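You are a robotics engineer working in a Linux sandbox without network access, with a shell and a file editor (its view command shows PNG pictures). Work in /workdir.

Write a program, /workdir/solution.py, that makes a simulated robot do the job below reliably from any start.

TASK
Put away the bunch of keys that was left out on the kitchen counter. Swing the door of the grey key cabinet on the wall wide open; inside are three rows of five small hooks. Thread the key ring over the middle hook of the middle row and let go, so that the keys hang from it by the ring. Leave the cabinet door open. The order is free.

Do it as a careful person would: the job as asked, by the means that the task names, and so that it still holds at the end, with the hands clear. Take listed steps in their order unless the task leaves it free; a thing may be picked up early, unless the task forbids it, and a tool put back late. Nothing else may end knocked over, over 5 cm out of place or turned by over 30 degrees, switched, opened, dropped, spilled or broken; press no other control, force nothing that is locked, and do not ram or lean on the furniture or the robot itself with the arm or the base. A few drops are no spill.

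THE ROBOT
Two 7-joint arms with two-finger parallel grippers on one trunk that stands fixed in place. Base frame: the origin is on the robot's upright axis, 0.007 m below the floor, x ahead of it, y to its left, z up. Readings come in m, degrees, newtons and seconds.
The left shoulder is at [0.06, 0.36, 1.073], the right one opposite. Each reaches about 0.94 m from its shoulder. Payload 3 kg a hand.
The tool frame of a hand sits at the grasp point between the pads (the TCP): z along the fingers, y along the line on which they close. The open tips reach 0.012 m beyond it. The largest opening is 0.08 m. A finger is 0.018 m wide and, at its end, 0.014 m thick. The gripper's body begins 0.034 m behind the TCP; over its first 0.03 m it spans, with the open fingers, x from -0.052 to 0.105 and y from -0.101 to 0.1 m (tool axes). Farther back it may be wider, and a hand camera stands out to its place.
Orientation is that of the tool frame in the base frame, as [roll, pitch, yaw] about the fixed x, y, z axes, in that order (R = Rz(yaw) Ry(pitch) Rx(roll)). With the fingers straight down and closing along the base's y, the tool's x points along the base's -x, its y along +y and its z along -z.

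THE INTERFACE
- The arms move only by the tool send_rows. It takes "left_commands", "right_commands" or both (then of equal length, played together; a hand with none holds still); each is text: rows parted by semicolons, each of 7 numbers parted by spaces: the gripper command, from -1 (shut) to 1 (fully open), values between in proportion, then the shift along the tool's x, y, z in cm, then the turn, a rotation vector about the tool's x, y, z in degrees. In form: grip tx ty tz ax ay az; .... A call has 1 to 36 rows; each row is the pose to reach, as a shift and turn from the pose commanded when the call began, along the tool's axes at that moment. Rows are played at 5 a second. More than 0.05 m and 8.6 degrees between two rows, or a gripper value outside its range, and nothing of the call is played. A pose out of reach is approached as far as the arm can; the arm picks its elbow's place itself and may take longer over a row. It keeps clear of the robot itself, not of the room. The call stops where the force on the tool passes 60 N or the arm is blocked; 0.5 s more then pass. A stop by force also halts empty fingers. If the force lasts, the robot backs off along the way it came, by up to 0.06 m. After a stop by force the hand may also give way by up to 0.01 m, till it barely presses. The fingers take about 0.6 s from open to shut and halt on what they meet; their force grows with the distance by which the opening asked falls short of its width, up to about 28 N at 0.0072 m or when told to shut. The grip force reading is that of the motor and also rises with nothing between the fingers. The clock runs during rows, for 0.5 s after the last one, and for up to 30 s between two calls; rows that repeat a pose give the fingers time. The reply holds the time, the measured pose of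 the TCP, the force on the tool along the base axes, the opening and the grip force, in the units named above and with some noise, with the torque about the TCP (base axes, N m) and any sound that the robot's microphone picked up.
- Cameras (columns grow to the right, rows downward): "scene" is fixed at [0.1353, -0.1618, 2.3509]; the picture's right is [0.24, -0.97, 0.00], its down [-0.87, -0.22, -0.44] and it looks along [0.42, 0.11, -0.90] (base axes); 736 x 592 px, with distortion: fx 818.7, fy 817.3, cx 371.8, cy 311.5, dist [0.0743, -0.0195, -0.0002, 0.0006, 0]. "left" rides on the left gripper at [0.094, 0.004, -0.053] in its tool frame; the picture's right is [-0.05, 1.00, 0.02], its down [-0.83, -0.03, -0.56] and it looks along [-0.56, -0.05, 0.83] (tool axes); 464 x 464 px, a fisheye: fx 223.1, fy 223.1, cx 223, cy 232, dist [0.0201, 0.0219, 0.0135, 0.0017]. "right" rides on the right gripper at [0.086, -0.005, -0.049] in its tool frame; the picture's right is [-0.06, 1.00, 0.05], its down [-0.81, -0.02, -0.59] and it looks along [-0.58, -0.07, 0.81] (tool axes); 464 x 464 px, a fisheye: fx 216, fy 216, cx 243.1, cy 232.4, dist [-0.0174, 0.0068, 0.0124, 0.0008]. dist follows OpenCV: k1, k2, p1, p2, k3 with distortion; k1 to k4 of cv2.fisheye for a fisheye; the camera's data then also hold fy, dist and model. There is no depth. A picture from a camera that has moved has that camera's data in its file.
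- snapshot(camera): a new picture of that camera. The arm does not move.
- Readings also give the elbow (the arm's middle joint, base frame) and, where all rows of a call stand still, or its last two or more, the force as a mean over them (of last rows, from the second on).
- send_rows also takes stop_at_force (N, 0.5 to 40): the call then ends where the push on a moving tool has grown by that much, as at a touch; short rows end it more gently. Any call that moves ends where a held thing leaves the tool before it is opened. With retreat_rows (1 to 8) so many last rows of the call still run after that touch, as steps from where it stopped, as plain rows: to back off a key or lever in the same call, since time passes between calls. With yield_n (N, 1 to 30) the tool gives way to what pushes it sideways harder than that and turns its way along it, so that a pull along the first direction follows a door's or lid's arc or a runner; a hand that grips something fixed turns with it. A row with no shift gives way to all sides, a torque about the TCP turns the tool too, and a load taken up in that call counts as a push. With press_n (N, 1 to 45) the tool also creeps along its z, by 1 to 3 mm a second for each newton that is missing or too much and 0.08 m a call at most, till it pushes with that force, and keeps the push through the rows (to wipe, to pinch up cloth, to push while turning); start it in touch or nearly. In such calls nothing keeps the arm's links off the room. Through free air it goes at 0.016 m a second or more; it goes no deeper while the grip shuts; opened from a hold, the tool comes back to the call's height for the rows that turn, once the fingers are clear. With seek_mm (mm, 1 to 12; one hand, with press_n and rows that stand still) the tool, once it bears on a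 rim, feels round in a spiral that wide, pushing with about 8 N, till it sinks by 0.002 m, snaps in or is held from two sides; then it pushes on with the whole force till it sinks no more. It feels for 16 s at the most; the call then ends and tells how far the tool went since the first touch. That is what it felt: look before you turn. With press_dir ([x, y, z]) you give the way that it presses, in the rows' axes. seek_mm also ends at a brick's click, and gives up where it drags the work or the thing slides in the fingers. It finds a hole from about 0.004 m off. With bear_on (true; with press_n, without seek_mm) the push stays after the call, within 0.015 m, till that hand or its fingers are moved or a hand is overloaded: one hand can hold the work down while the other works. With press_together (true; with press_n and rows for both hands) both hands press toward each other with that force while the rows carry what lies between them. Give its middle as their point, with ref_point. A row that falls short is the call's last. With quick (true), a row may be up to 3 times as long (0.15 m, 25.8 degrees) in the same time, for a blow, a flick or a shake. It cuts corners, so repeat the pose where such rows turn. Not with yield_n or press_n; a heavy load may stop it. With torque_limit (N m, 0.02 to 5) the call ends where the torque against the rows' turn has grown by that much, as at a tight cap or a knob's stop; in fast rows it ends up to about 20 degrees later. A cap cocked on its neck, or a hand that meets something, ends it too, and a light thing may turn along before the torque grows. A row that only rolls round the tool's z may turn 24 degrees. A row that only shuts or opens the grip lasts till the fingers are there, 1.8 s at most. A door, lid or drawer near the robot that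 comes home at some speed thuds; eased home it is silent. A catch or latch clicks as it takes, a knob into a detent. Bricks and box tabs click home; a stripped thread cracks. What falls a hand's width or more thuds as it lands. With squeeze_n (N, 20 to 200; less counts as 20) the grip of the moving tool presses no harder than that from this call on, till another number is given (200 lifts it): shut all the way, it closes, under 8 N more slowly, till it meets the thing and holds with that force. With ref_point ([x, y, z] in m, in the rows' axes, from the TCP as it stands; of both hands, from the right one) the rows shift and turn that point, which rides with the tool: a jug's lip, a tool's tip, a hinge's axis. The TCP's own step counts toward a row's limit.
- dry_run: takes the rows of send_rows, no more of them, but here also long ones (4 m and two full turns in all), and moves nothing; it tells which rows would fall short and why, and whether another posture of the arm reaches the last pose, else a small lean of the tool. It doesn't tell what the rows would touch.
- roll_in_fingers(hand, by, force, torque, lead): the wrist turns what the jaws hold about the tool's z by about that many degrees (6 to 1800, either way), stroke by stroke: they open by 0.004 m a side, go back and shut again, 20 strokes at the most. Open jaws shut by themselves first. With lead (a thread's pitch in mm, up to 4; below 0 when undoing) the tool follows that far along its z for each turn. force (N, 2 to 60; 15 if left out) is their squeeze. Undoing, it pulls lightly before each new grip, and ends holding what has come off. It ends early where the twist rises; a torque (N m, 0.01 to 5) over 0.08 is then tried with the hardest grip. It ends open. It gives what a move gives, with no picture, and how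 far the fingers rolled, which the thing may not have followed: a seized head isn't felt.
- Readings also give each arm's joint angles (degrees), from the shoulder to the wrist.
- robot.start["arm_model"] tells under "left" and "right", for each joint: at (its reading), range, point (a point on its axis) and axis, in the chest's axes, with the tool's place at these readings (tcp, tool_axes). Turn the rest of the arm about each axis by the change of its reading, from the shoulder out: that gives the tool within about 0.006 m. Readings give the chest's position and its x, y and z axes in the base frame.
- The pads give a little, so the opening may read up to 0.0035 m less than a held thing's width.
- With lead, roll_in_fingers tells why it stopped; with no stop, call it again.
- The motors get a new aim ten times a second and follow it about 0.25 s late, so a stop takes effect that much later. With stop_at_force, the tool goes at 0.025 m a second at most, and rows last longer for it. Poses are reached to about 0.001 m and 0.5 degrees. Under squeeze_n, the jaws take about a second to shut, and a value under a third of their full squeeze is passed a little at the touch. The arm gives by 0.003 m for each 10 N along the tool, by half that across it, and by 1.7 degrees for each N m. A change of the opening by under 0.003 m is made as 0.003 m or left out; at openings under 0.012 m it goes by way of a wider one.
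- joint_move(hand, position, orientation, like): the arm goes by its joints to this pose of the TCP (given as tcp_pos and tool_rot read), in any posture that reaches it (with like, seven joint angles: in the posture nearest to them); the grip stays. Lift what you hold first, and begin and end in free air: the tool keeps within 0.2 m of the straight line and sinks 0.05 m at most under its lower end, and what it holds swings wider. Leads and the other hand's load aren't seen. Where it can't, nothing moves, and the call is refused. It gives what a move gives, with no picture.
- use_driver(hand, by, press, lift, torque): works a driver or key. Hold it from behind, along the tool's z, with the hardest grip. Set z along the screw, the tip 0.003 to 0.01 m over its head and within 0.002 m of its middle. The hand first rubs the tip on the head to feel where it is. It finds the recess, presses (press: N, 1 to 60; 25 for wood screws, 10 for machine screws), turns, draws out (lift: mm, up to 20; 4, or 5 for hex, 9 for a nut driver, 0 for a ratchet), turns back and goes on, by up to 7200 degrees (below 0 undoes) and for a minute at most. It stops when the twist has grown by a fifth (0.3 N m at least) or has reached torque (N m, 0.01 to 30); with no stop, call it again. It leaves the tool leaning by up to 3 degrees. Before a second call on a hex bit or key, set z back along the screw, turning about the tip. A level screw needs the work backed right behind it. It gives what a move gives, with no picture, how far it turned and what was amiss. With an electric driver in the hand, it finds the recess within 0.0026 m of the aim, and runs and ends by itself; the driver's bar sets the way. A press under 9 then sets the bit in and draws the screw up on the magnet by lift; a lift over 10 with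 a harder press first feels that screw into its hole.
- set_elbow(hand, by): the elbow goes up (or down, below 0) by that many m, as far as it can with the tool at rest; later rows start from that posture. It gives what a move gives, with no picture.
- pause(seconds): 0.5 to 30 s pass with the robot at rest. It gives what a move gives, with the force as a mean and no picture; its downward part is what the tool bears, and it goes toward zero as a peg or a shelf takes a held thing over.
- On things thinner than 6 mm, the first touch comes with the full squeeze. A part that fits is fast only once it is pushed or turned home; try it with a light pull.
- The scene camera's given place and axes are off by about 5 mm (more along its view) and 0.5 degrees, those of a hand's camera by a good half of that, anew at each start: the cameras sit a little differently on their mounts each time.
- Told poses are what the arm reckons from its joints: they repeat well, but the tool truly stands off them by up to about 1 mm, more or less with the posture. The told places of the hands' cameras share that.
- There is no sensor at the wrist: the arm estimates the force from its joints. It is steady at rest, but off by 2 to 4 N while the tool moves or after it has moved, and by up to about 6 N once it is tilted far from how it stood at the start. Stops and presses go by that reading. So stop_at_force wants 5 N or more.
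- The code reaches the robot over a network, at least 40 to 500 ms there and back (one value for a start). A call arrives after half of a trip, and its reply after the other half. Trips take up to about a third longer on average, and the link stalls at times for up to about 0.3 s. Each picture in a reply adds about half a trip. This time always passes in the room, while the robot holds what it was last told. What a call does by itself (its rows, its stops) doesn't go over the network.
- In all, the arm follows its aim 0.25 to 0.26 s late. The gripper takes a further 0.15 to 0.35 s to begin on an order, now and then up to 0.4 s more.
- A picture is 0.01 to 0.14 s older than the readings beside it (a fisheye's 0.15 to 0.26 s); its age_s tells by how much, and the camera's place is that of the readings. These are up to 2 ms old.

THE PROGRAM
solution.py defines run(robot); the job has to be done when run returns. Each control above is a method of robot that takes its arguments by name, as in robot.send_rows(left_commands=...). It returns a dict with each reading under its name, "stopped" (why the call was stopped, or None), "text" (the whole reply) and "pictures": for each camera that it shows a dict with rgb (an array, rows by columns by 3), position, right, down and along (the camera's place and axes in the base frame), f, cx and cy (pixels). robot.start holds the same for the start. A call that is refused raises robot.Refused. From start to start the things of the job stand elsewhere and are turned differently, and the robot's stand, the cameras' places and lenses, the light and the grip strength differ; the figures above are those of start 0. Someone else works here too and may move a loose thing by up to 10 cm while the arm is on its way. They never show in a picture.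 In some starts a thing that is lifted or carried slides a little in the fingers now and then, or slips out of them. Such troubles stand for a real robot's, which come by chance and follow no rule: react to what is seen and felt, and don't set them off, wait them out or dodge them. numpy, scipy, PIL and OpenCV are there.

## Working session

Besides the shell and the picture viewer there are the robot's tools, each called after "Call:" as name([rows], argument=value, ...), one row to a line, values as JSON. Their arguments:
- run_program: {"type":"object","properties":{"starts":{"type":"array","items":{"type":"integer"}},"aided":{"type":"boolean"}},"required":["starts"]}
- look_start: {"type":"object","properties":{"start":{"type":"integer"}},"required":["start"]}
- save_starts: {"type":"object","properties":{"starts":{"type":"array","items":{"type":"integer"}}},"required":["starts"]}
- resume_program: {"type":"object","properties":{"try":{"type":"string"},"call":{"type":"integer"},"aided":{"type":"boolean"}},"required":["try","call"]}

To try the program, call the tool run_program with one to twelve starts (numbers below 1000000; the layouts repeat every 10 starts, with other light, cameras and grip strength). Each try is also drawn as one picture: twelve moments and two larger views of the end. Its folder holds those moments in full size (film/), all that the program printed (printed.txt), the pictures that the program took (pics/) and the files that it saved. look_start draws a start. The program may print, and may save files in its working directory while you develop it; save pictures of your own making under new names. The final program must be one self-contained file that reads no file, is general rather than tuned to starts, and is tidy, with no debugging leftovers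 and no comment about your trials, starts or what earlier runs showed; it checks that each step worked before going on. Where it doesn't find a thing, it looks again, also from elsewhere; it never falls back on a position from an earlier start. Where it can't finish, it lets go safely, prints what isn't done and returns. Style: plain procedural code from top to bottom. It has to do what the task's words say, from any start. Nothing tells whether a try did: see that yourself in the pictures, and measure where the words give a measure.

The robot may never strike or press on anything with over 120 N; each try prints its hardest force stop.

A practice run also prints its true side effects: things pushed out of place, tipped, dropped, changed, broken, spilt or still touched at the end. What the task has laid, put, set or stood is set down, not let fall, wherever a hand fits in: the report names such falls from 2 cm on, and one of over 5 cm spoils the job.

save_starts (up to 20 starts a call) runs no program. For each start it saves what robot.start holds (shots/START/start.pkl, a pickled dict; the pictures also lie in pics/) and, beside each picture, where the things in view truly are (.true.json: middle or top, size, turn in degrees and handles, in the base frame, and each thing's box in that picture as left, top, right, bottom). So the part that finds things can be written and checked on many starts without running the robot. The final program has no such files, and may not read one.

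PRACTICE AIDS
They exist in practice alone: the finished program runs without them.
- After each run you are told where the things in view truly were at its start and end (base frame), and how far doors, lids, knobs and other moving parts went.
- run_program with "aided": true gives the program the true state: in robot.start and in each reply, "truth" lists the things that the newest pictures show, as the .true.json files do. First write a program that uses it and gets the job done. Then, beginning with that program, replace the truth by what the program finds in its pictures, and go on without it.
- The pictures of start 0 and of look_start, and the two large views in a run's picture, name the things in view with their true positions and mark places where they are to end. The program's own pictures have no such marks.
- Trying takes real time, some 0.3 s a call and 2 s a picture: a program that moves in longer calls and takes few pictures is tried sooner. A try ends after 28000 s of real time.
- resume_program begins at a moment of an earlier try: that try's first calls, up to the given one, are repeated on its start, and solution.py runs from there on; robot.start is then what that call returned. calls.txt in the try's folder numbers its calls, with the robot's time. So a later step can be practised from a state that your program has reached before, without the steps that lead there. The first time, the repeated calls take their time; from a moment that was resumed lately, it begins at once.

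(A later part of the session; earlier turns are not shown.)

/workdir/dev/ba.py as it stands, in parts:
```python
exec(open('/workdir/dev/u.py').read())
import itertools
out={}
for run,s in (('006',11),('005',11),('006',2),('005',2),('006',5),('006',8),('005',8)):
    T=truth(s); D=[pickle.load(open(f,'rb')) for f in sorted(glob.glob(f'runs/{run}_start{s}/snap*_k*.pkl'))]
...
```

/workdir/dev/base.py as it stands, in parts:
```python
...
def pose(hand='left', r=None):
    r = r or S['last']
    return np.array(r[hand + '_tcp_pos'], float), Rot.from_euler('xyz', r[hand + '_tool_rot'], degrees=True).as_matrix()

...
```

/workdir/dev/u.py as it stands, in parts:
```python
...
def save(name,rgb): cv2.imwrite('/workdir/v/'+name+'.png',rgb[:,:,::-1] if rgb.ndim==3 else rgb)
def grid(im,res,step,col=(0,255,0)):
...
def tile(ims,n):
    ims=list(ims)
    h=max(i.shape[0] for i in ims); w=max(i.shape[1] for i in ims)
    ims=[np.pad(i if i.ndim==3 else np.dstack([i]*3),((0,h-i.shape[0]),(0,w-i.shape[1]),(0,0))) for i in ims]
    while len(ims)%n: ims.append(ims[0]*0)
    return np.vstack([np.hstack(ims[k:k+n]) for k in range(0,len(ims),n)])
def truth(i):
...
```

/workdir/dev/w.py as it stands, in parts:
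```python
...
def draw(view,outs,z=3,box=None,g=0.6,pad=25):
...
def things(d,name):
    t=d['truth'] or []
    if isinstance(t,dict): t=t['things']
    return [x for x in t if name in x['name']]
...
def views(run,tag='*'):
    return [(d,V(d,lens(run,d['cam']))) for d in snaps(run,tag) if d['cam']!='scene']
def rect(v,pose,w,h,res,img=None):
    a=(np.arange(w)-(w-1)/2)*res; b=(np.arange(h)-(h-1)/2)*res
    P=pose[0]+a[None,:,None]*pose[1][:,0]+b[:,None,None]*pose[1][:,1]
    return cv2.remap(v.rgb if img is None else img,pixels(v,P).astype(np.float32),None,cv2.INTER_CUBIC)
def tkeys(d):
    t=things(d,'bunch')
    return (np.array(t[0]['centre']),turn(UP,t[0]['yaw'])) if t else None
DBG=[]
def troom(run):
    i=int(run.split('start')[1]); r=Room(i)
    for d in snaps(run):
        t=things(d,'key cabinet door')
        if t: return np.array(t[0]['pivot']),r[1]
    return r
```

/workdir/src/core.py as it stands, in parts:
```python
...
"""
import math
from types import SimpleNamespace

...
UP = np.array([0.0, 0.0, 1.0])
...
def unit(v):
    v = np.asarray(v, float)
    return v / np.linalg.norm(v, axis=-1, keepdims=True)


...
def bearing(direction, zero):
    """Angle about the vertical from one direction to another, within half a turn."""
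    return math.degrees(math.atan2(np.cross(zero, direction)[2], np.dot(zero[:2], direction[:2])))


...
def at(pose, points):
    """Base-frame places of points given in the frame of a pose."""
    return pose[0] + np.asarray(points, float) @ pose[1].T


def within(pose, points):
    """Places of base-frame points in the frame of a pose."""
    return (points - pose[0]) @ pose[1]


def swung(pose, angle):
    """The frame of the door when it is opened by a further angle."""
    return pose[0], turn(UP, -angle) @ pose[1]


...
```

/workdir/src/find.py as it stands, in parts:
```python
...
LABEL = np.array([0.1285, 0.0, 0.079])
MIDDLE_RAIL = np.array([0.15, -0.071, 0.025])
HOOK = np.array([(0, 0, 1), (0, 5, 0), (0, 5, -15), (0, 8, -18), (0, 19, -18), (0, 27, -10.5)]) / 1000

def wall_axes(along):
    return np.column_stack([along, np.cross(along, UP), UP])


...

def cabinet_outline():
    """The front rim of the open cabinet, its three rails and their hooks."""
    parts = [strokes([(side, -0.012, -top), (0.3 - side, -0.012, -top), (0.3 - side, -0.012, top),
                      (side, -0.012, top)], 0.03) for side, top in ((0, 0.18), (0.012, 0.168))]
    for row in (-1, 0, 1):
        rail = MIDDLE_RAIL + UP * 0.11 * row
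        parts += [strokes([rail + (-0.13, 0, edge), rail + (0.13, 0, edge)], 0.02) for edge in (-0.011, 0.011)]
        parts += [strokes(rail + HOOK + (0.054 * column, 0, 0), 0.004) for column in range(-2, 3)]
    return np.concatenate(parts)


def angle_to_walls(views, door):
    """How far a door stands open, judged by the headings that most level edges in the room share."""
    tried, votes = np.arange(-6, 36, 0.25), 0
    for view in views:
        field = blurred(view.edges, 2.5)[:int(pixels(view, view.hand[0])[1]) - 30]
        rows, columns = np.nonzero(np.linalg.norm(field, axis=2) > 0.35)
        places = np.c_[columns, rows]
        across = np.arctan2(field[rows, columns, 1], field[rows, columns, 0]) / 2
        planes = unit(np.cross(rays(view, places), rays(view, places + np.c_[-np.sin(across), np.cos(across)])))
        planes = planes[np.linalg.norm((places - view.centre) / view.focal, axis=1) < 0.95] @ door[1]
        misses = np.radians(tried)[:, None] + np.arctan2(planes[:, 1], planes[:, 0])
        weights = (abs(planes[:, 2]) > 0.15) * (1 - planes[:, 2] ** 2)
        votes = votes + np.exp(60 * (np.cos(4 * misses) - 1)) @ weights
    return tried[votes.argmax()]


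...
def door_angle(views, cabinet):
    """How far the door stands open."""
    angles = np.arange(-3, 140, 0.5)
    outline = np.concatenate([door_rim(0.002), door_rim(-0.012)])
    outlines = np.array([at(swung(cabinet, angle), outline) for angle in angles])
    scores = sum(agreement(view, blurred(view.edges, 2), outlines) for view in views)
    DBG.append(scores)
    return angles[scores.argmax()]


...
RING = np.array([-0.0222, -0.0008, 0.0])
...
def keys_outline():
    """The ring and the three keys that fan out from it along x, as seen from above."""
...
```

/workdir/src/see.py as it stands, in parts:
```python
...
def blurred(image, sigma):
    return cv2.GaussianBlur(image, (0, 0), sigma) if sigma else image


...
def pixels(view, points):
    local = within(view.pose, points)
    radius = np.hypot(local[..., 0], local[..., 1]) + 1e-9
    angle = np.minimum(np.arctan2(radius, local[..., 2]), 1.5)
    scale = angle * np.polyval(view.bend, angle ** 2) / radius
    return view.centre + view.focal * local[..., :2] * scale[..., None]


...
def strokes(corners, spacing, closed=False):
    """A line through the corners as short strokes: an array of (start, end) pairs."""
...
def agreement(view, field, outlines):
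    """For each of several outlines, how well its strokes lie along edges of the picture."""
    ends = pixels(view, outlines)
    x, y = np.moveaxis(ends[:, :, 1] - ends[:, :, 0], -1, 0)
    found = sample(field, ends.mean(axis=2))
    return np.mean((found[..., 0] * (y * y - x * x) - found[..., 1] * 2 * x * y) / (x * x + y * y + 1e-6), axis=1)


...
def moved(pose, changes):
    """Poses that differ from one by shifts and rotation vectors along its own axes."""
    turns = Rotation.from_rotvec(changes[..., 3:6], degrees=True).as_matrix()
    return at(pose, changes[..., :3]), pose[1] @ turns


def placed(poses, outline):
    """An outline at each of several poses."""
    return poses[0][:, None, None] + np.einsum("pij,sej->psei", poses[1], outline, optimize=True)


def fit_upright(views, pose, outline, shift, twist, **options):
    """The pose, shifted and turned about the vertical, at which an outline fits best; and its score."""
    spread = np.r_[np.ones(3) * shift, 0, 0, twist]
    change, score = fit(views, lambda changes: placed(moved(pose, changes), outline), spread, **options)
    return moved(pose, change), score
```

View /workdir/v/t.png

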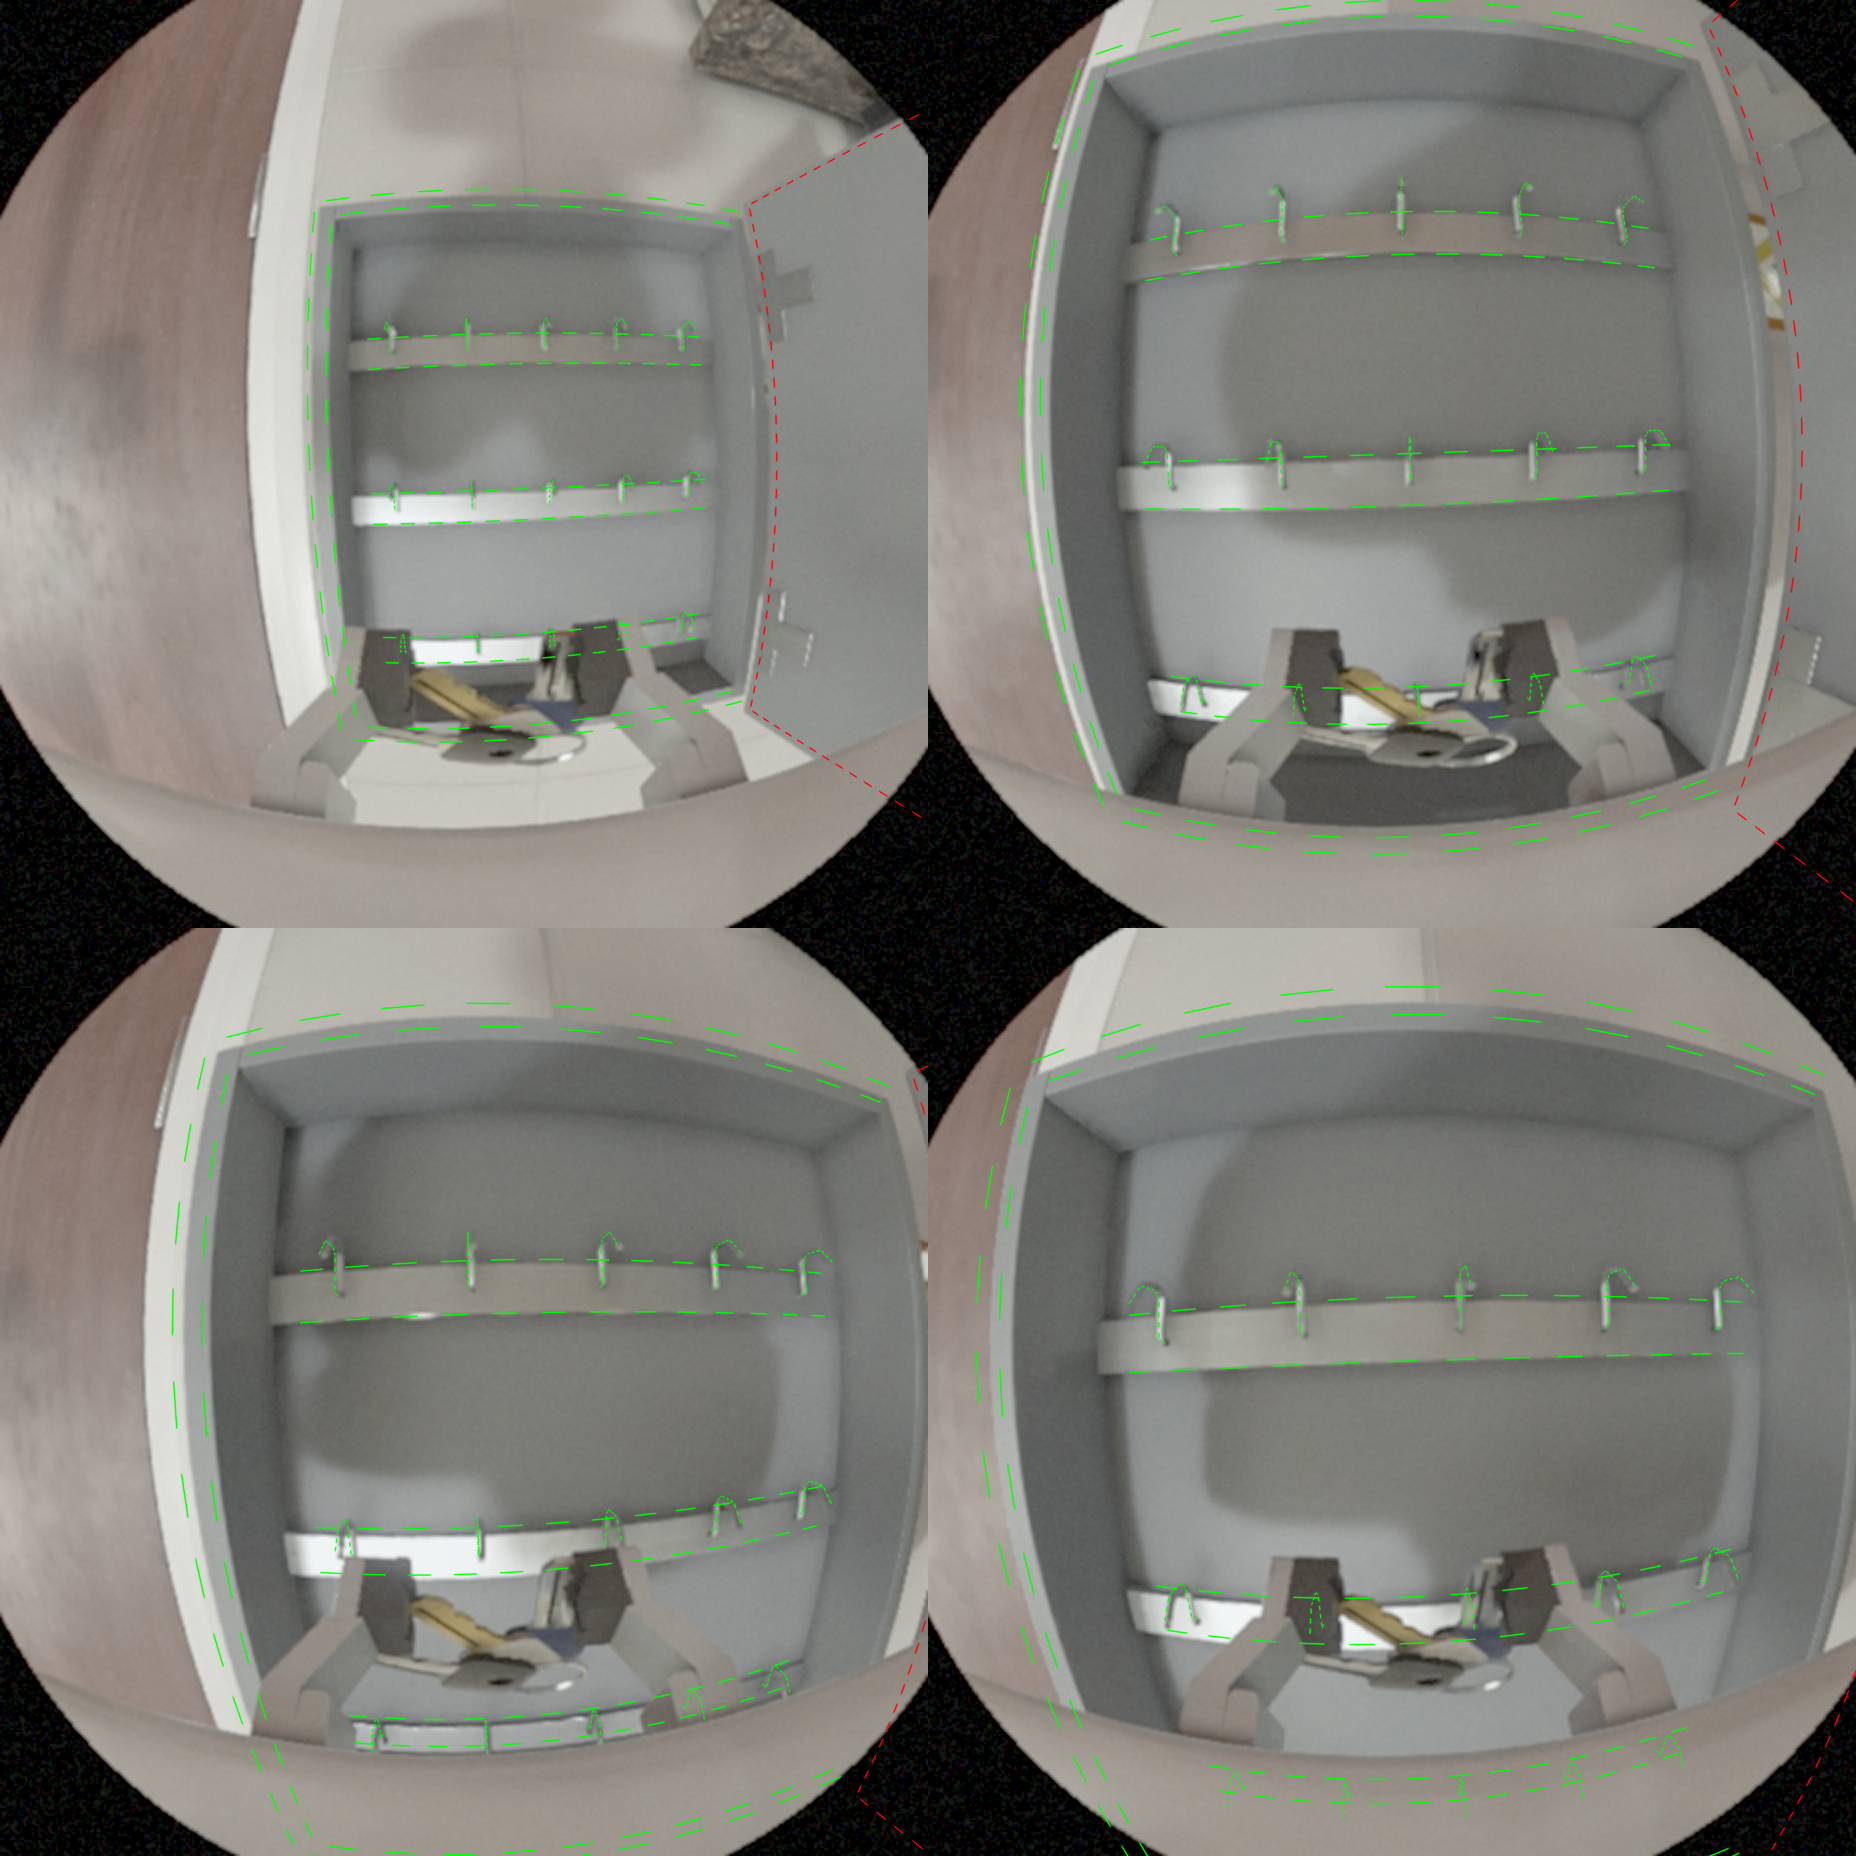

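```bash
cd /workdir && cat > /tmp/a.py <<'E'
exec(open('/workdir/dev/w.py').read())
from scipy.optimize import minimize
S=[]
for run in ('021_start4','021_start8','023_start13','023_start2','023_start6','023_start7','023_start9'):
    room=troom(run)
    Rp=[x for x in views(run,'report') if x[0]['tag']=='report']
    S+=[(room,Rp[k][1],[blurred(Rp[k][1].edges,s)*(1+s/2) for s in (0,2)]) for k in (0,1,2,3,-1,-2)]
def score(O,b): return np.mean([agreement(v,F[b],at(r,O)[None])[0] for r,v,F in S])
def rim(m):
    s0,s1,d,lo,hi=m/1000
    return strokes([(s0,d,lo),(s1,d,lo),(s1,d,hi),(s0,d,hi)],0.05,closed=True)
def rails(m):
    z,d,h,sp=m/1000
    return np.concatenate([strokes([(0.02,d,z+sp*r+e*h),(0.28,d,z+sp*r+e*h)],0.02) for r in (-1,0,1) for e in (-1,1)])
def stems(m):
    c,d,w,sp=m/1000
    return np.concatenate([strokes([(c+sp*k+e*w,d,.024+.11*r),(c+sp*k+e*w,d,.011+.11*r)],0.005) for r in (-1,0,1) for e in (-1,1) for k in range(-2,3)])
for f,m in ((rim,[0,300,-18,-180,180]),(rim,[12,288,-18,-168,168]),(rim,[12,288,-75,-168,168]),(rails,[25,-71,11,110]),(stems,[150,-66,1,54])):
    m=np.array(m,float)
    for b in (1,0):
        r=minimize(lambda m:-score(f(m),b),m,method='Nelder-Mead',options=dict(initial_simplex=m+np.r_[np.zeros((1,len(m))),np.eye(len(m))*(0.5+b)],maxfev=250)); m=r.x
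        if f is stems and b: m[2]=1
        print(f.__name__,m.round(1),round(-r.fun,2))
E
python /tmp/a.py
```

```text
rim [   1.7  301.4  -18.4 -180.2  167.5] 0.98
rim [   2.2  300.1  -17.6 -179.6  166.4] 0.72
rim [   1.5  289.1  -18.4 -168.2  167.4] 1.0
rim [   1.4  288.8  -18.  -168.   167.1] 0.8
rim [  15.   279.1  -69.3 -160.5  164.4] 0.75
rim [  15.3  278.4  -69.4 -160.   164.9] 0.49
rails [ 26.  -68.5  10.2 110.2] 1.01
rails [ 26.  -68.2   9.9 110.2] 0.87
stems [150.6 -61.    1.   52. ] 0.51
stems [150.7 -61.3   1.5  52. ] 0.43
```

```bash
cd /workdir && cat > /tmp/a.py <<'E'
exec(open('/workdir/dev/w.py').read())
acc=0; acc2=0;N=0
for run in ('021_start4','021_start8','023_start13','023_start2','023_start6','023_start7','023_start9'):
    room=troom(run); u,n,_=room[1].T
    Rp=[x for x in views(run,'report') if x[0]['tag']=='report']
    for d,v in Rp[1:-1]:
        for r in (-1,0):
            for k in (-2,-1,1,2):
                c=at(room,[.1505+.052*k,-.055,.016+.1102*r]); w=c-v.pose[0]
                px=pixels(v,c)
                if abs(unit(w)@u)<0.5 or np.linalg.norm(w)>0.2 or px[1]>300 or np.linalg.norm(px-v.centre)>215: continue
                im=rect(v,(c,np.column_stack([n,-UP,u])),500,500,0.0001).astype(float).mean(2); im=np.log(im+5); im-=blurred(im,25)
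                acc=acc+im; acc2=acc2+im**2; N+=1
print(N)
f=lambda a:np.dstack([np.clip((a-a.min())/(a.max()-a.min())*255,0,255).astype(np.uint8)]*3)
save('t',tile([grid(f(acc),.0001,.005),grid(f(np.sqrt(acc2)),.0001,.005)],2))
E
python /tmp/a.py
```

```text
68
```

View /workdir/v/t.png

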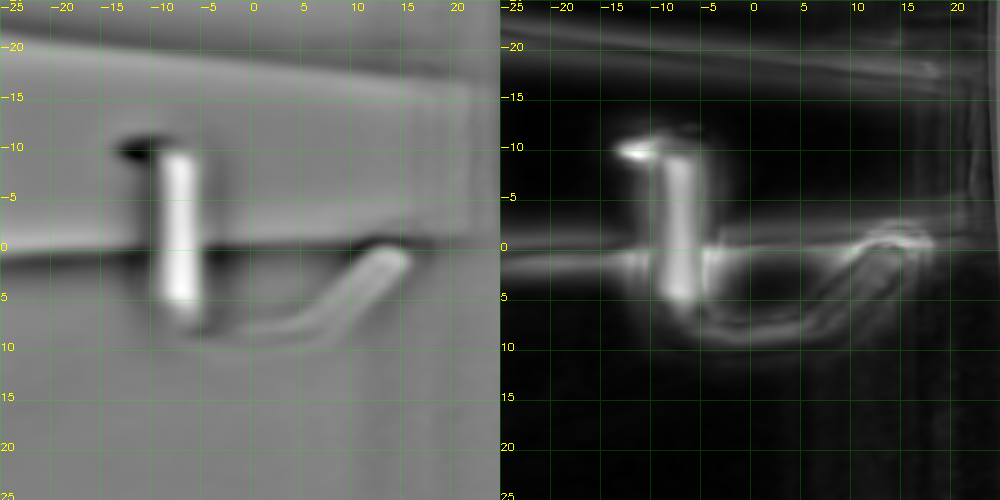

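```bash
cd /workdir && python - <<'E'
s=open('src/find.py').read()
a=s.index('MIDDLE_RAIL = '); b=s.index('def wall_axes')
s=s[:a]+'''MIDDLE_RAIL = np.array([0.1505, -0.0683, 0.026])
HOOK_TIP = MIDDLE_RAIL + (0, 0.027, -0.0107)
HOOK_BOWL = MIDDLE_RAIL + (0, 0.015, -0.018)


'''+s[b:]
a=s.index('def cabinet_outline'); b=s.index('def angle_to_walls')
s=s[:a]+'''def cabinet_outline():
    """The front rim of the open cabinet, its three rails and the stems of their hooks."""
    corners = np.array([(-1, 0, -1), (1, 0, -1), (1, 0, 1), (-1, 0, 1)])
    parts = [strokes((MIDDLE_RAIL[0], -0.018, 0) + corners * half, 0.025)
             for half in ((0.15, 0, 0.18), (0.138, 0, 0.168))]
    for row, edge in itertools.product((-1, 0, 1), (-1, 1)):
        rail = MIDDLE_RAIL + UP * 0.11 * row
        parts.append(strokes(rail + [(-0.13, 0, 0.01 * edge), (0.13, 0, 0.01 * edge)], 0.02))
        for x in np.arange(-2, 3) * 0.052 + 0.0015 * edge:
            parts.append(strokes(rail + [(x, 0.0065, -0.002), (x, 0.0065, -0.015)], 0.005))
    return np.concatenate(parts)


'''+s[b:]
s=s.replace("np.arange(-3, 140, 0.5)","np.arange(30, 140, 0.5)")
open('src/find.py','w').write(s)
c=open('src/core.py').read().replace("import math\n","import itertools\nimport math\n"); open('src/core.py','w').write(c)
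E
cat > /tmp/a.py <<'E'
exec(open('/workdir/dev/w.py').read())
tip=HOOK_TIP
rng=np.random.default_rng(1)
for run in sorted(glob.glob('/workdir/runs/02[013]*')):
    run=run.split('/')[-1]; room=troom(run); i=int(run.split('start')[1]); a0=truth(i%10)['now']; td=swung(room,a0)
    A=[x[1] for x in views(run,'ajar')]; Rp=[x for x in views(run,'report') if x[0]['tag']=='report'][-10:]
    if len(Rp)<10: continue
    B=[x[1] for x in views(run,'')][-2:]
    rough=moved((room[0],room[1]),np.r_[rng.normal(size=3)*0.002,0,0,0.7])
    print(run,a0,end=' ')
    for v in A[2:]+B+[Rp[0][1],Rp[-1][1]]:
        DBG.clear(); a=door_angle([v],rough); s=DBG[0]; k=s.argmax(); r=s.copy(); r[max(k-14,0):k+14]=0
        print('%.0f(%.2f %.2f)'%(a,s[k],r.max()),end=' ')
    print()
    for sel in ([0],[0,1],[0,1,2],[1,2],[1,2,3]):
        p,s=fit_upright([Rp[k][1] for k in sel],rough,cabinet_outline(),.004,1)
        print('   ',np.round((within(room,at(p,tip))-tip)*1000,1),round(bearing(p[1][:,0],room[1][:,0]),1),round(s,2),end=' |')
    print()
E
python /tmp/a.py
```

```text
020_start1 0.0 50(0.24 0.09) 49(0.37 0.27) 30(0.14 0.10) 30(0.14 0.10) 32(0.17 0.11) 30(0.14 0.09) 
    [ 2.3 -1.4  0. ] -0.7 0.65 |    [ 0.3 -1.8 -0.7] -0.4 0.61 |    [-0.3 -1.7 -0.3] -0.6 0.63 |    [-0.6 -1.6 -0.3] -0.7 0.67 |    [-0.8 -1.6 -0.2] -0.7 0.64 |
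021_start4 0.0 49(0.24 0.08) 48(0.40 0.28) 48(0.29 0.13) 30(0.10 0.07) 30(0.21 0.13) 30(0.13 0.08) 
    [-0.2 -0.9 -0.7] -0.3 0.77 |    [-0.4 -0.3 -0.2] -0.4 0.77 |    [-0.1 -0.6 -0.2] -0.3 0.76 |    [-0.2 -0.5  0.1] -0.3 0.77 |    [-0.3 -0.8  0.1] -0.3 0.69 |
021_start8 18.4 50(0.33 0.20) 48(0.42 0.24) 48(0.41 0.16) 96(0.15 0.14) 36(0.15 0.11) 30(0.19 0.12) 
    [-0.2 -0.  -0.8] -0.6 0.71 |    [-1.8  0.2 -0.7] -0.3 0.73 |    [-1.1 -0.  -0.4] -0.2 0.71 |    [-1.2  0.  -0.2] -0.2 0.73 |    [-1.3 -0.  -0. ] -0.3 0.68 |
023_start13 19.4 50(0.24 0.14) 50(0.35 0.26) 49(0.27 0.10) 30(0.20 0.14) 34(0.18 0.12) 30(0.19 0.11) 
    [ 0.1 -0.4 -1.3] -0.2 0.79 |    [-0.2 -0.3 -0.7] -0.4 0.78 |    [-0.2 -0.2 -0.6] -0.3 0.78 |    [-0.3 -0.1 -0.3] -0.3 0.8 |    [-0.2 -0.3 -0.2] -0.2 0.71 |
023_start2 14.3 52(0.25 0.11) 49(0.44 0.28) 49(0.25 0.13) 30(0.15 0.10) 39(0.12 0.09) 30(0.13 0.09) 
    [-0.2 -1.3  0.4] -0.2 0.74 |    [ 0.2 -0.9  0.5] -0.1 0.76 |    [ 0.2 -0.8  0.7] -0.1 0.74 |    [ 0.3 -0.7  0.7] 0.0 0.75 |    [ 0.2 -0.8  0.7] -0.1 0.67 |
023_start6 16.6 50(0.22 0.09) 50(0.36 0.27) 49(0.23 0.11) 30(0.14 0.13) 35(0.14 0.09) 30(0.14 0.08) 
    [ 0.3 -0.6 -0.4] -0.7 0.65 |    [0.  0.1 0. ] -0.7 0.66 |    [ 0.1 -0.2  0. ] -0.6 0.67 |    [ 0.1 -0.2  0.1] -0.6 0.69 |    [-0.1 -0.3  0.1] -0.6 0.59 |
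023_start7 0.0 50(0.23 0.08) 49(0.43 0.28) 49(0.27 0.09) 30(0.16 0.09) 40(0.14 0.11) 30(0.16 0.08) 
    [ 0.9 -0.5  0.1] -0.9 0.7 |    [0.3 0.4 0.9] -0.5 0.69 |    [0.3 0.2 1.1] -0.5 0.69 |    [0.2 0.3 1.4] -0.5 0.73 |    [-0.1  0.5  1.6] -0.7 0.66 |
023_start9 20.4 50(0.23 0.09) 49(0.43 0.31) 48(0.19 0.07) 30(0.15 0.09) 34(0.18 0.09) 30(0.14 0.09) 
    [-0.6  1.2 -0.3] -0.3 0.67 |    [-0.9  0.7 -0.1] -0.4 0.7 |    [-0.7  0.5 -0. ] -0.3 0.69 |    [-0.8  0.4  0. ] -0.3 0.7 |    [-0.7  0.3  0.1] -0.2 0.64 |
```

```bash
cd /workdir && cat > /tmp/a.py <<'E'
exec(open('/workdir/dev/w.py').read())
def door_angle(views, cabinet):
    angles = np.arange(10, 140, 0.5)
    outline = strokes([(0.02,-0.012,-0.177),(0.2,-0.012,-0.177)],0.006)
    outlines = np.array([at(swung(cabinet, angle), outline) for angle in angles])
    scores = np.min([agreement(view, blurred(view.edges, 2), outlines) for view in views],axis=0)
    DBG.append(scores)
    return angles[scores.argmax()]
rng=np.random.default_rng(1)
for run in sorted(glob.glob('/workdir/runs/02[013]*')):
    run=run.split('/')[-1]; room=troom(run); i=int(run.split('start')[1]); a0=truth(i%10)['now']; td=swung(room,a0)
    A=[x[1] for x in views(run,'ajar')]; Rp=[x[1] for x in views(run,'report') if x[0]['tag']=='report'][-10:]
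    if len(Rp)<10: continue
    B=[x[1] for x in views(run,'')][-2:]
    rough=moved((room[0],room[1]),np.r_[rng.normal(size=3)*0.002,0,0,0.7])
    print(run,a0,end=' ')
    for v in [A[3:],B[:1],B[1:],Rp[:1],Rp[-1:],[B[1],Rp[0]]]:
        DBG.clear(); a=door_angle(v,rough); s=DBG[0]; k=s.argmax(); r=s.copy(); r[max(k-14,0):k+14]=0
        print('%.0f(%.2f %.2f | %.2f)'%(a,s[k],r.max(),s[160:].max()),end=' ')
    print()
E
python /tmp/a.py
```

```text
020_start1 0.0 66(0.49 0.41 | 0.09) 10(0.33 0.16 | -0.11) 10(0.35 0.16 | -0.11) 48(0.22 0.14 | 0.14) 98(0.23 0.20 | 0.23) 18(0.14 0.10 | -0.11) 
021_start4 0.0 52(0.64 0.23 | -0.00) 52(0.53 0.29 | -0.07) 99(0.48 0.19 | 0.48) 44(0.18 0.15 | 0.15) 10(0.25 0.19 | 0.19) 96(0.15 0.13 | 0.15) 
021_start8 18.4 54(0.55 0.34 | 0.34) 38(0.40 0.36 | -0.11) 99(0.54 0.44 | 0.54) 98(0.36 0.11 | 0.36) 99(0.45 0.13 | 0.45) 98(0.36 0.11 | 0.36) 
023_start13 19.4 56(0.52 0.28 | -0.02) 52(0.62 0.28 | -0.05) 98(0.44 0.27 | 0.44) 10(0.15 0.15 | 0.15) 10(0.22 0.20 | 0.20) 10(0.15 0.15 | 0.15) 
023_start2 14.3 54(0.73 0.27 | 0.01) 54(0.34 0.28 | -0.07) 100(0.54 0.28 | 0.54) 98(0.29 0.08 | 0.29) 99(0.37 0.11 | 0.37) 98(0.29 0.05 | 0.29) 
023_start6 16.6 54(0.54 0.23 | 0.04) 54(0.50 0.26 | -0.13) 100(0.44 0.30 | 0.44) 100(0.26 0.13 | 0.26) 100(0.35 0.09 | 0.35) 100(0.26 0.06 | 0.26) 
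023_start7 0.0 54(0.67 0.35 | 0.04) 54(0.55 0.32 | -0.10) 100(0.57 0.29 | 0.57) 98(0.17 0.16 | 0.17) 10(0.24 0.19 | 0.19) 98(0.17 0.16 | 0.17) 
023_start9 20.4 64(0.48 0.46 | 0.03) 14(0.42 0.34 | -0.05) 97(0.41 0.30 | 0.41) 97(0.19 0.10 | 0.19) 98(0.28 0.10 | 0.28) 97(0.19 0.10 | 0.19) 
```

```bash
cd /workdir && cat > /tmp/a.py <<'E'
exec(open('/workdir/dev/w.py').read())
O=keys_outline(); ims=[]
for run in sorted(glob.glob('/workdir/runs/02[013]*'))[1:]:
    run=run.split('/')[-1]; room=troom(run)
    All=views(run); Rp=[x for x in All if x[0]['tag']=='report'][-10:]
    if len(Rp)<10: continue
    d0,v0=[x for x in All if x[0]['tag']=='fetch/report'][-2]; k=tkeys(d0); held=within(v0.hand,k[0]),v0.hand[1].T@k[1]
    print(run,(held[0]*1000).round(1),Rotation.from_matrix(held[1]).as_euler('xyz',degrees=True).round())
    for d,v in [(d0,v0)]+Rp[:4]:
        prior=at(v.hand,held[0]+[0.001,0,0]),v.hand[1]@held[1]
        inhand=within(v.hand,at(prior,O))
        ch,s=fit([v],lambda c:placed(moved(v.hand,c),inhand),np.array([.002,.001,.0015,2,3,1.5]))
        q=moved(v.hand,ch); c=at(q,within(v.hand,prior[0])); r0=at(prior,[-.0265,-.001,0]); r=at(q,within(v.hand,r0))
        print('    true slide',((within(v.hand,tkeys(d)[0])-held[0])*1000).round(1),'err',((c-tkeys(d)[0])@v.hand[1]*1000).round(1),'ring chg',((r-r0)@v.hand[1]*1000).round(1),ch[3:].round(1),round(s,2),d['read'][d['cam']+'_opening'],things(d,'bunch')[0].get('tilt'))
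    ims.append(draw(v,[at(q,inhand)],z=4,box=(150,290,330,410)))
save('t',tile(ims,2))
E
python /tmp/a.py
```

```text
021_start4 [-24.7   1.8   2.6] [-180.    0.  -30.]
    true slide [0. 0. 0.] err [1.3 0.1 0.4] ring chg [-0.1 -0.5  0.3] [-0.1 -0.2  1.5] 0.43 0.0353 0
    true slide [0.9 0.1 0.5] err [-0.8 -0.1  0.8] ring chg [-1.  -0.   1.3] [-0.  -0.1  0.1] 0.66 0.0353 60
    true slide [0.7 0.3 0.4] err [-0.5 -0.   0.1] ring chg [-0.7  0.3  0.4] [ 0.5 -0.5 -0.3] 0.69 0.0353 60
    true slide [0.2 0.2 0.4] err [ 0.2 -0.4  0.8] ring chg [-0.9 -0.5  1.2] [ 0.4 -0.3  0.9] 0.6 0.0353 60
    true slide [0.3 0.7 0.4] err [-0.6 -0.5  1.4] ring chg [-1.4 -0.   1.8] [0.1 0.1 0.3] 0.58 0.0353 60
021_start8 [-25.5   3.4   2.4] [180.   0. -32.]
    true slide [0. 0. 0.] err [ 1.7 -0.5 -0.5] ring chg [ 0.7 -0.5 -0.4] [ 0.5 -0.1  0.1] 0.45 0.0357 0
    true slide [ 0.4 -0.7  0.3] err [-1.2  0.2  0.4] ring chg [-1.9 -0.6  0.4] [ 0.8 -1.2  0.3] 0.61 0.0355 60
    true slide [ 0.3 -0.4  0.2] err [-0.9  0.5 -0.4] ring chg [-1.8 -0.3 -0.3] [ 1.1 -1.1  0.9] 0.69 0.0355 60
    true slide [ 0.7 -0.2 -0.3] err [-1.4  0.2  0.5] ring chg [-1.8 -0.   0.1] [ 0.3 -0.5  0.1] 0.53 0.0355 60
    true slide [ 0.6 -0.2  0.1] err [-1.5 -0.   0.3] ring chg [-2.2 -0.6  0.3] [ 0.1 -0.3  0.9] 0.58 0.0355 60
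023_start13 [-25.4   3.    2.5] [180.   0. -31.]
    true slide [0. 0. 0.] err [-1.3  0.6  0.6] ring chg [-2.3  0.7  0.9] [ 0.4  0.7 -0.2] 0.51 0.0352 0
    true slide [ 0.1 -0.4 -0.7] err [-0.  -0.5  0.9] ring chg [-1.  -1.   0.2] [ 0.3 -0.   0.4] 0.68 0.0352 60
    true slide [ 0.3 -0.1 -0.1] err [-0.3 -0.1  0.2] ring chg [-1.3 -0.6  0.8] [1.9 0.6 0.9] 0.67 0.0352 59
    true slide [-0.  -0.  -0.1] err [-0.9 -0.3  1.3] ring chg [-2.2 -0.7  1.8] [1.7 0.4 1.2] 0.52 0.0352 59
    true slide [ 3.  -0.9 -0.5] err [-2.3  0.2  1.8] ring chg [-0.7 -1.4  2. ] [2.8 0.1 1.6] 0.62 0.0352 60
023_start2 [-25.7   2.7   2.2] [-180.    0.  -31.]
    true slide [0. 0. 0.] err [-0.6  0.  -0. ] ring chg [-1.8 -0.4  0.1] [-0.1  0.5  1. ] 0.47 0.0355 0
    true slide [1.1 0.  0.1] err [-1.1 -0.9  0.4] ring chg [-1.2 -1.2  0.4] [-0.3  0.1  0.9] 0.69 0.0355 60
    true slide [ 1.3 -0.4 -0.2] err [-1.7  0.1  0.3] ring chg [-1.5 -0.5 -0.3] [ 0.2 -1.   0.5] 0.71 0.0355 60
    true slide [0.8 0.5 0.1] err [-0.2 -0.5 -0. ] ring chg [-0.8 -0.6  0.3] [0.1 0.3 1.5] 0.58 0.0355 60
    true slide [0.8 0.5 0. ] err [-0.9 -0.8  0.4] ring chg [-1.4 -0.8  0.5] [0.  0.3 1.4] 0.61 0.0355 60
023_start6 [-24.9  -2.2   2.9] [180.   0.  33.]
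    true slide [0. 0. 0.] err [-1.  -0.6 -0.1] ring chg [-2.  -0.6 -0.2] [ 0.6  0.1 -0.1] 0.45 0.0349 0
    true slide [ 0.  -0.3  0.8] err [-0.5 -0.3  0.5] ring chg [-1.5 -0.4  0.8] [10.   4.6 -0.3] 0.68 0.0338 56
    true slide [ 0.4 -0.4  2.1] err [-0.4 -0.8 -0.3] ring chg [-1.1 -0.9  0.8] [10.1  3.3 -0.5] 0.59 0.0338 56
    true slide [0.2 0.1 0.7] err [-2.4 -0.8  1.3] ring chg [-3.4 -0.4  1. ] [10.5  3.8 -0.5] 0.59 0.0338 56
    true slide [ 0.5 -0.7  0.4] err [-1.2  0.1  1.1] ring chg [-2.  -0.1  0.5] [ 9.4  3.  -1.2] 0.57 0.0338 56
023_start7 [-24.8  -2.2   2.7] [-180.    0.   35.]
    true slide [0. 0. 0.] err [-0.5 -0.7 -0.5] ring chg [-1.6 -0.6 -0.7] [ 1.1  0.2 -0.3] 0.51 0.0349 0
    true slide [ 1.  -0.2  2.8] err [-0.7 -0.2 -0.3] ring chg [-1.3  1.1 -0.9] [12.7 -1.  -2.7] 0.68 0.033 62
    true slide [ 0.8 -0.4  2.8] err [-0.7  0.  -0.9] ring chg [-1.2  0.4  0.2] [12.4  3.4 -1.3] 0.51 0.033 62
    true slide [ 1.2 -0.7  2.6] err [-0.5  0.4 -0.9] ring chg [-0.8  1.2 -2.3] [15.2 -1.  -2.3] 0.71 0.033 62
    true slide [ 1.  -0.7  3.3] err [-1.1  0.1 -1.4] ring chg [-1.7  0.9 -2.1] [13.1 -2.2 -2.7] 0.65 0.033 62
023_start9 [-22.6  -2.3   8. ] [-173.   10.   33.]
    true slide [0. 0. 0.] err [-5.  -1.4 -1.7] ring chg [-5.1 -1.4  1.4] [ 4.  10.7 -1.3] 0.68 0.0347 0
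    true slide [-0.   0.   1.1] err [-0.9  0.5 -0.1] ring chg [-2.1  0.7  0.9] [ 0.4 -0.1 -0.4] 0.46 0.0347 48
    true slide [-0.5 -0.1  0.9] err [-3.  -1.4 -4.4] ring chg [-3.5 -1.4  0.2] [-0.2  9.3 -0.3] 0.67 0.0347 48
    true slide [0.  0.7 0.8] err [-3.8 -2.3 -2.5] ring chg [-4.3 -0.7  1.9] [ 2.  10.3 -3.1] 0.69 0.0347 48
    true slide [0.6 0.4 1.2] err [-3. -2. -3.] ring chg [-2.9 -0.9  1.7] [ 2.  10.2 -2.7] 0.69 0.0347 48
```

View /workdir/v/t.png

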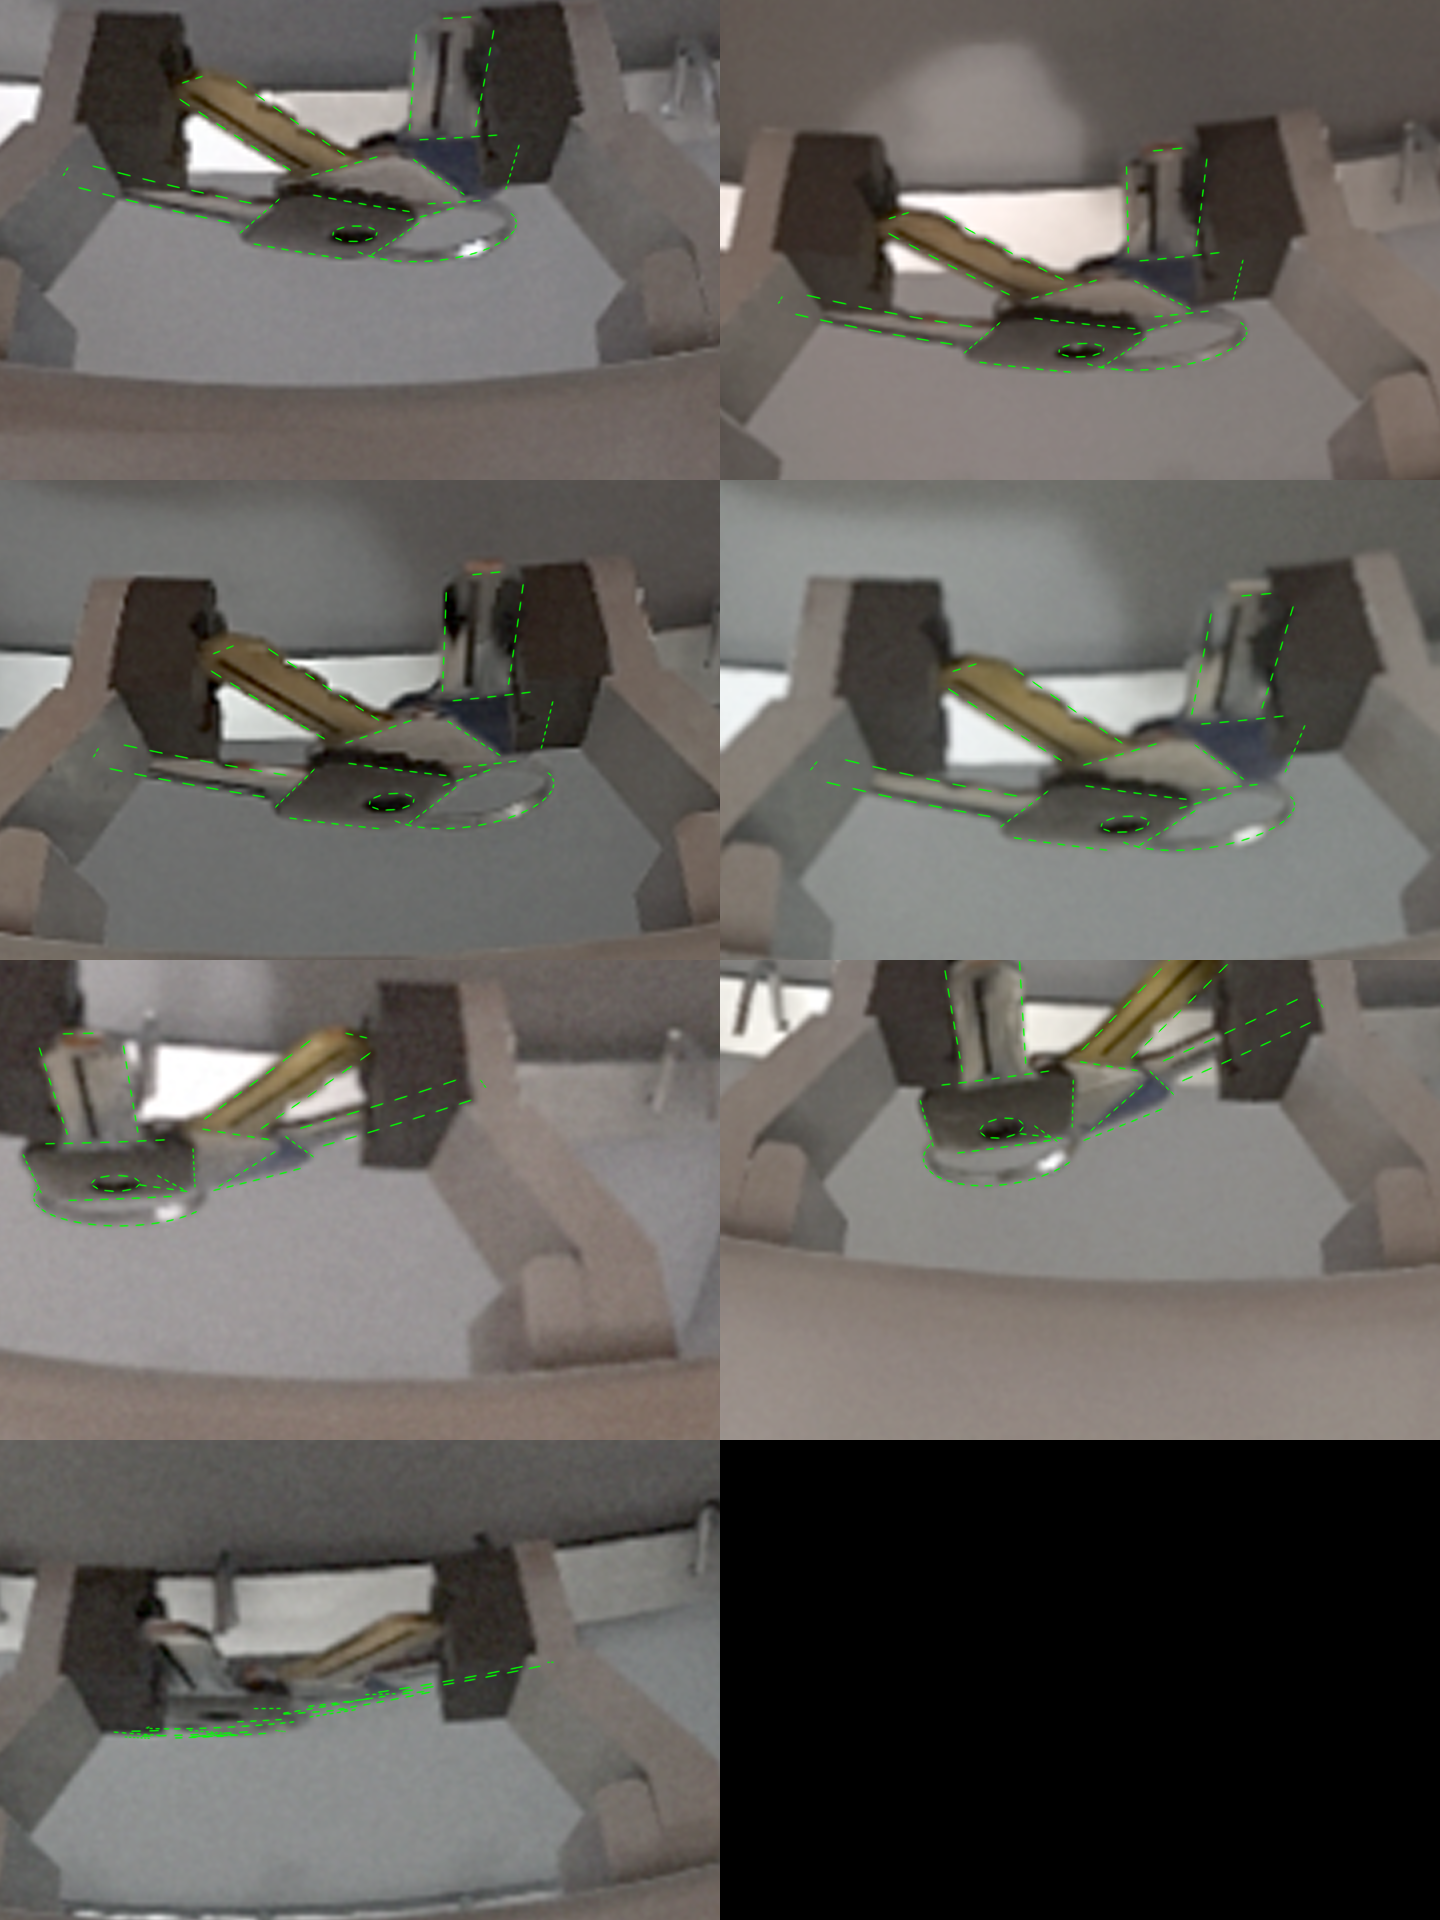

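```bash
cd /workdir && cat >> src/find.py <<'E'
def fit_held(view, held):
    """The pose of the keys in the tool frame, brought up to date with a picture."""
    outline = at(held, keys_outline())
    spread = np.array([0.002, 0.001, 0.0015, 2, 1, 1.5])
    change, _ = fit([view], lambda changes: placed(moved(view.hand, changes), outline), spread)
    slide = moved((np.zeros(3), np.eye(3)), change)
    return at(slide, held[0]), slide[1] @ held[1]


def keys_hang(view, cabinet):
    """Whether a picture shows the keys hanging by their ring from the middle hook."""
    out = cabinet[1][:, 1]
    hook = at(cabinet, HOOK_BOWL), np.column_stack([-UP, np.cross(UP, out), out])
    outline = keys_outline() - RING + (0.0095, 0, 0)
    spread = np.array([0.001, 0.001, 0.003, 12, 3, 3])
    change, score = fit([view], lambda changes: placed(moved(hook, changes), outline), spread)
    DBG.append((change, score, at(moved(hook, change), outline)))
    return score > 0.3


E
cat > /tmp/a.py <<'E'
exec(open('/workdir/dev/w.py').read())
O=keys_outline(); ims=[]
for run in sorted(glob.glob('/workdir/runs/02[013]*')):
    run=run.split('/')[-1]; room=troom(run)
    Rp=[x for x in views(run,'report') if x[0]['tag']=='report'][-10:]
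    if len(Rp)<10: continue
    print(run,end=' ')
    for k in (1,7,8,9):
        v=Rp[k][1]; DBG.clear(); keys_hang(v,room); ch,s,o=DBG[0]; print(round(s,2),(ch*[1e3,1e3,1e3,1,1,1]).round(),end=' | ')
        if k==8: ims.append(draw(v,[o],z=3,box='auto'))
    print()
save('t',tile(ims,4))
E
python /tmp/a.py
```

```text
020_start1 0.06 [ 5. -1.  6. -2. -2. -2.] | 0.81 [-0. -1. -7.  0. -4. -0.] | 0.73 [-1.  0. -3.  2. -1.  0.] | 0.62 [-1.  1. -3. -0.  1. -0.] | 
021_start4 0.04 [-1.  0. -2.  2.  3. -4.] | 0.84 [-1. -1. -7. -0. -4. -0.] | 0.78 [-0. -1. -5. -0. -1.  0.] | 0.68 [ 0.  0. -2.  2.  2. -0.] | 
021_start8 0.05 [-2. -0.  6.  6. -3.  2.] | 0.87 [-0. -2. -6.  0. -4.  1.] | 0.79 [-0. -1. -3. -3.  1.  1.] | 0.61 [-1.  0.  0.  0.  2.  1.] | 
023_start13 0.02 [-1.  0.  3. 11. -1.  1.] | 0.87 [ 0. -1. -6.  1. -4.  1.] | 0.78 [ 0. -1. -4.  1. -1. -0.] | 0.7 [ 1.  0. -0.  0. -0. -0.] | 
023_start2 0.03 [ 1. -0. -0.  3.  0. -3.] | 0.82 [-0. -1. -6. -1. -4. -1.] | 0.76 [-1. -1. -4. -3.  0. -1.] | 0.63 [-1. -0. -1.  1.  1. -1.] | 
023_start6 0.08 [ -3.  -0.   2. -11.  -1.   6.] | 0.75 [-1.  1. -2. 23.  3. -3.] | 0.61 [-1.  0. -4. 22.  3. -1.] | 0.46 [-1.  0. -2. 22.  6. -1.] | 
023_start7 0.08 [ 1.  0. -1.  9.  2.  1.] | 0.78 [-2.  1.  1. 25.  3. -6.] | 0.61 [-3.  0. -2. 22.  5. -5.] | 0.44 [-0.  1. -1. 74. -6.  0.] | 
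023_start9 0.05 [-2.  2.  2. -3. -0.  3.] | 0.79 [ 0. -1. -7. -1. -5. -2.] | 0.76 [-1. -1. -2.  0.  0. -2.] | 0.6 [-0. -0. -2.  2.  0. -2.] | 
```

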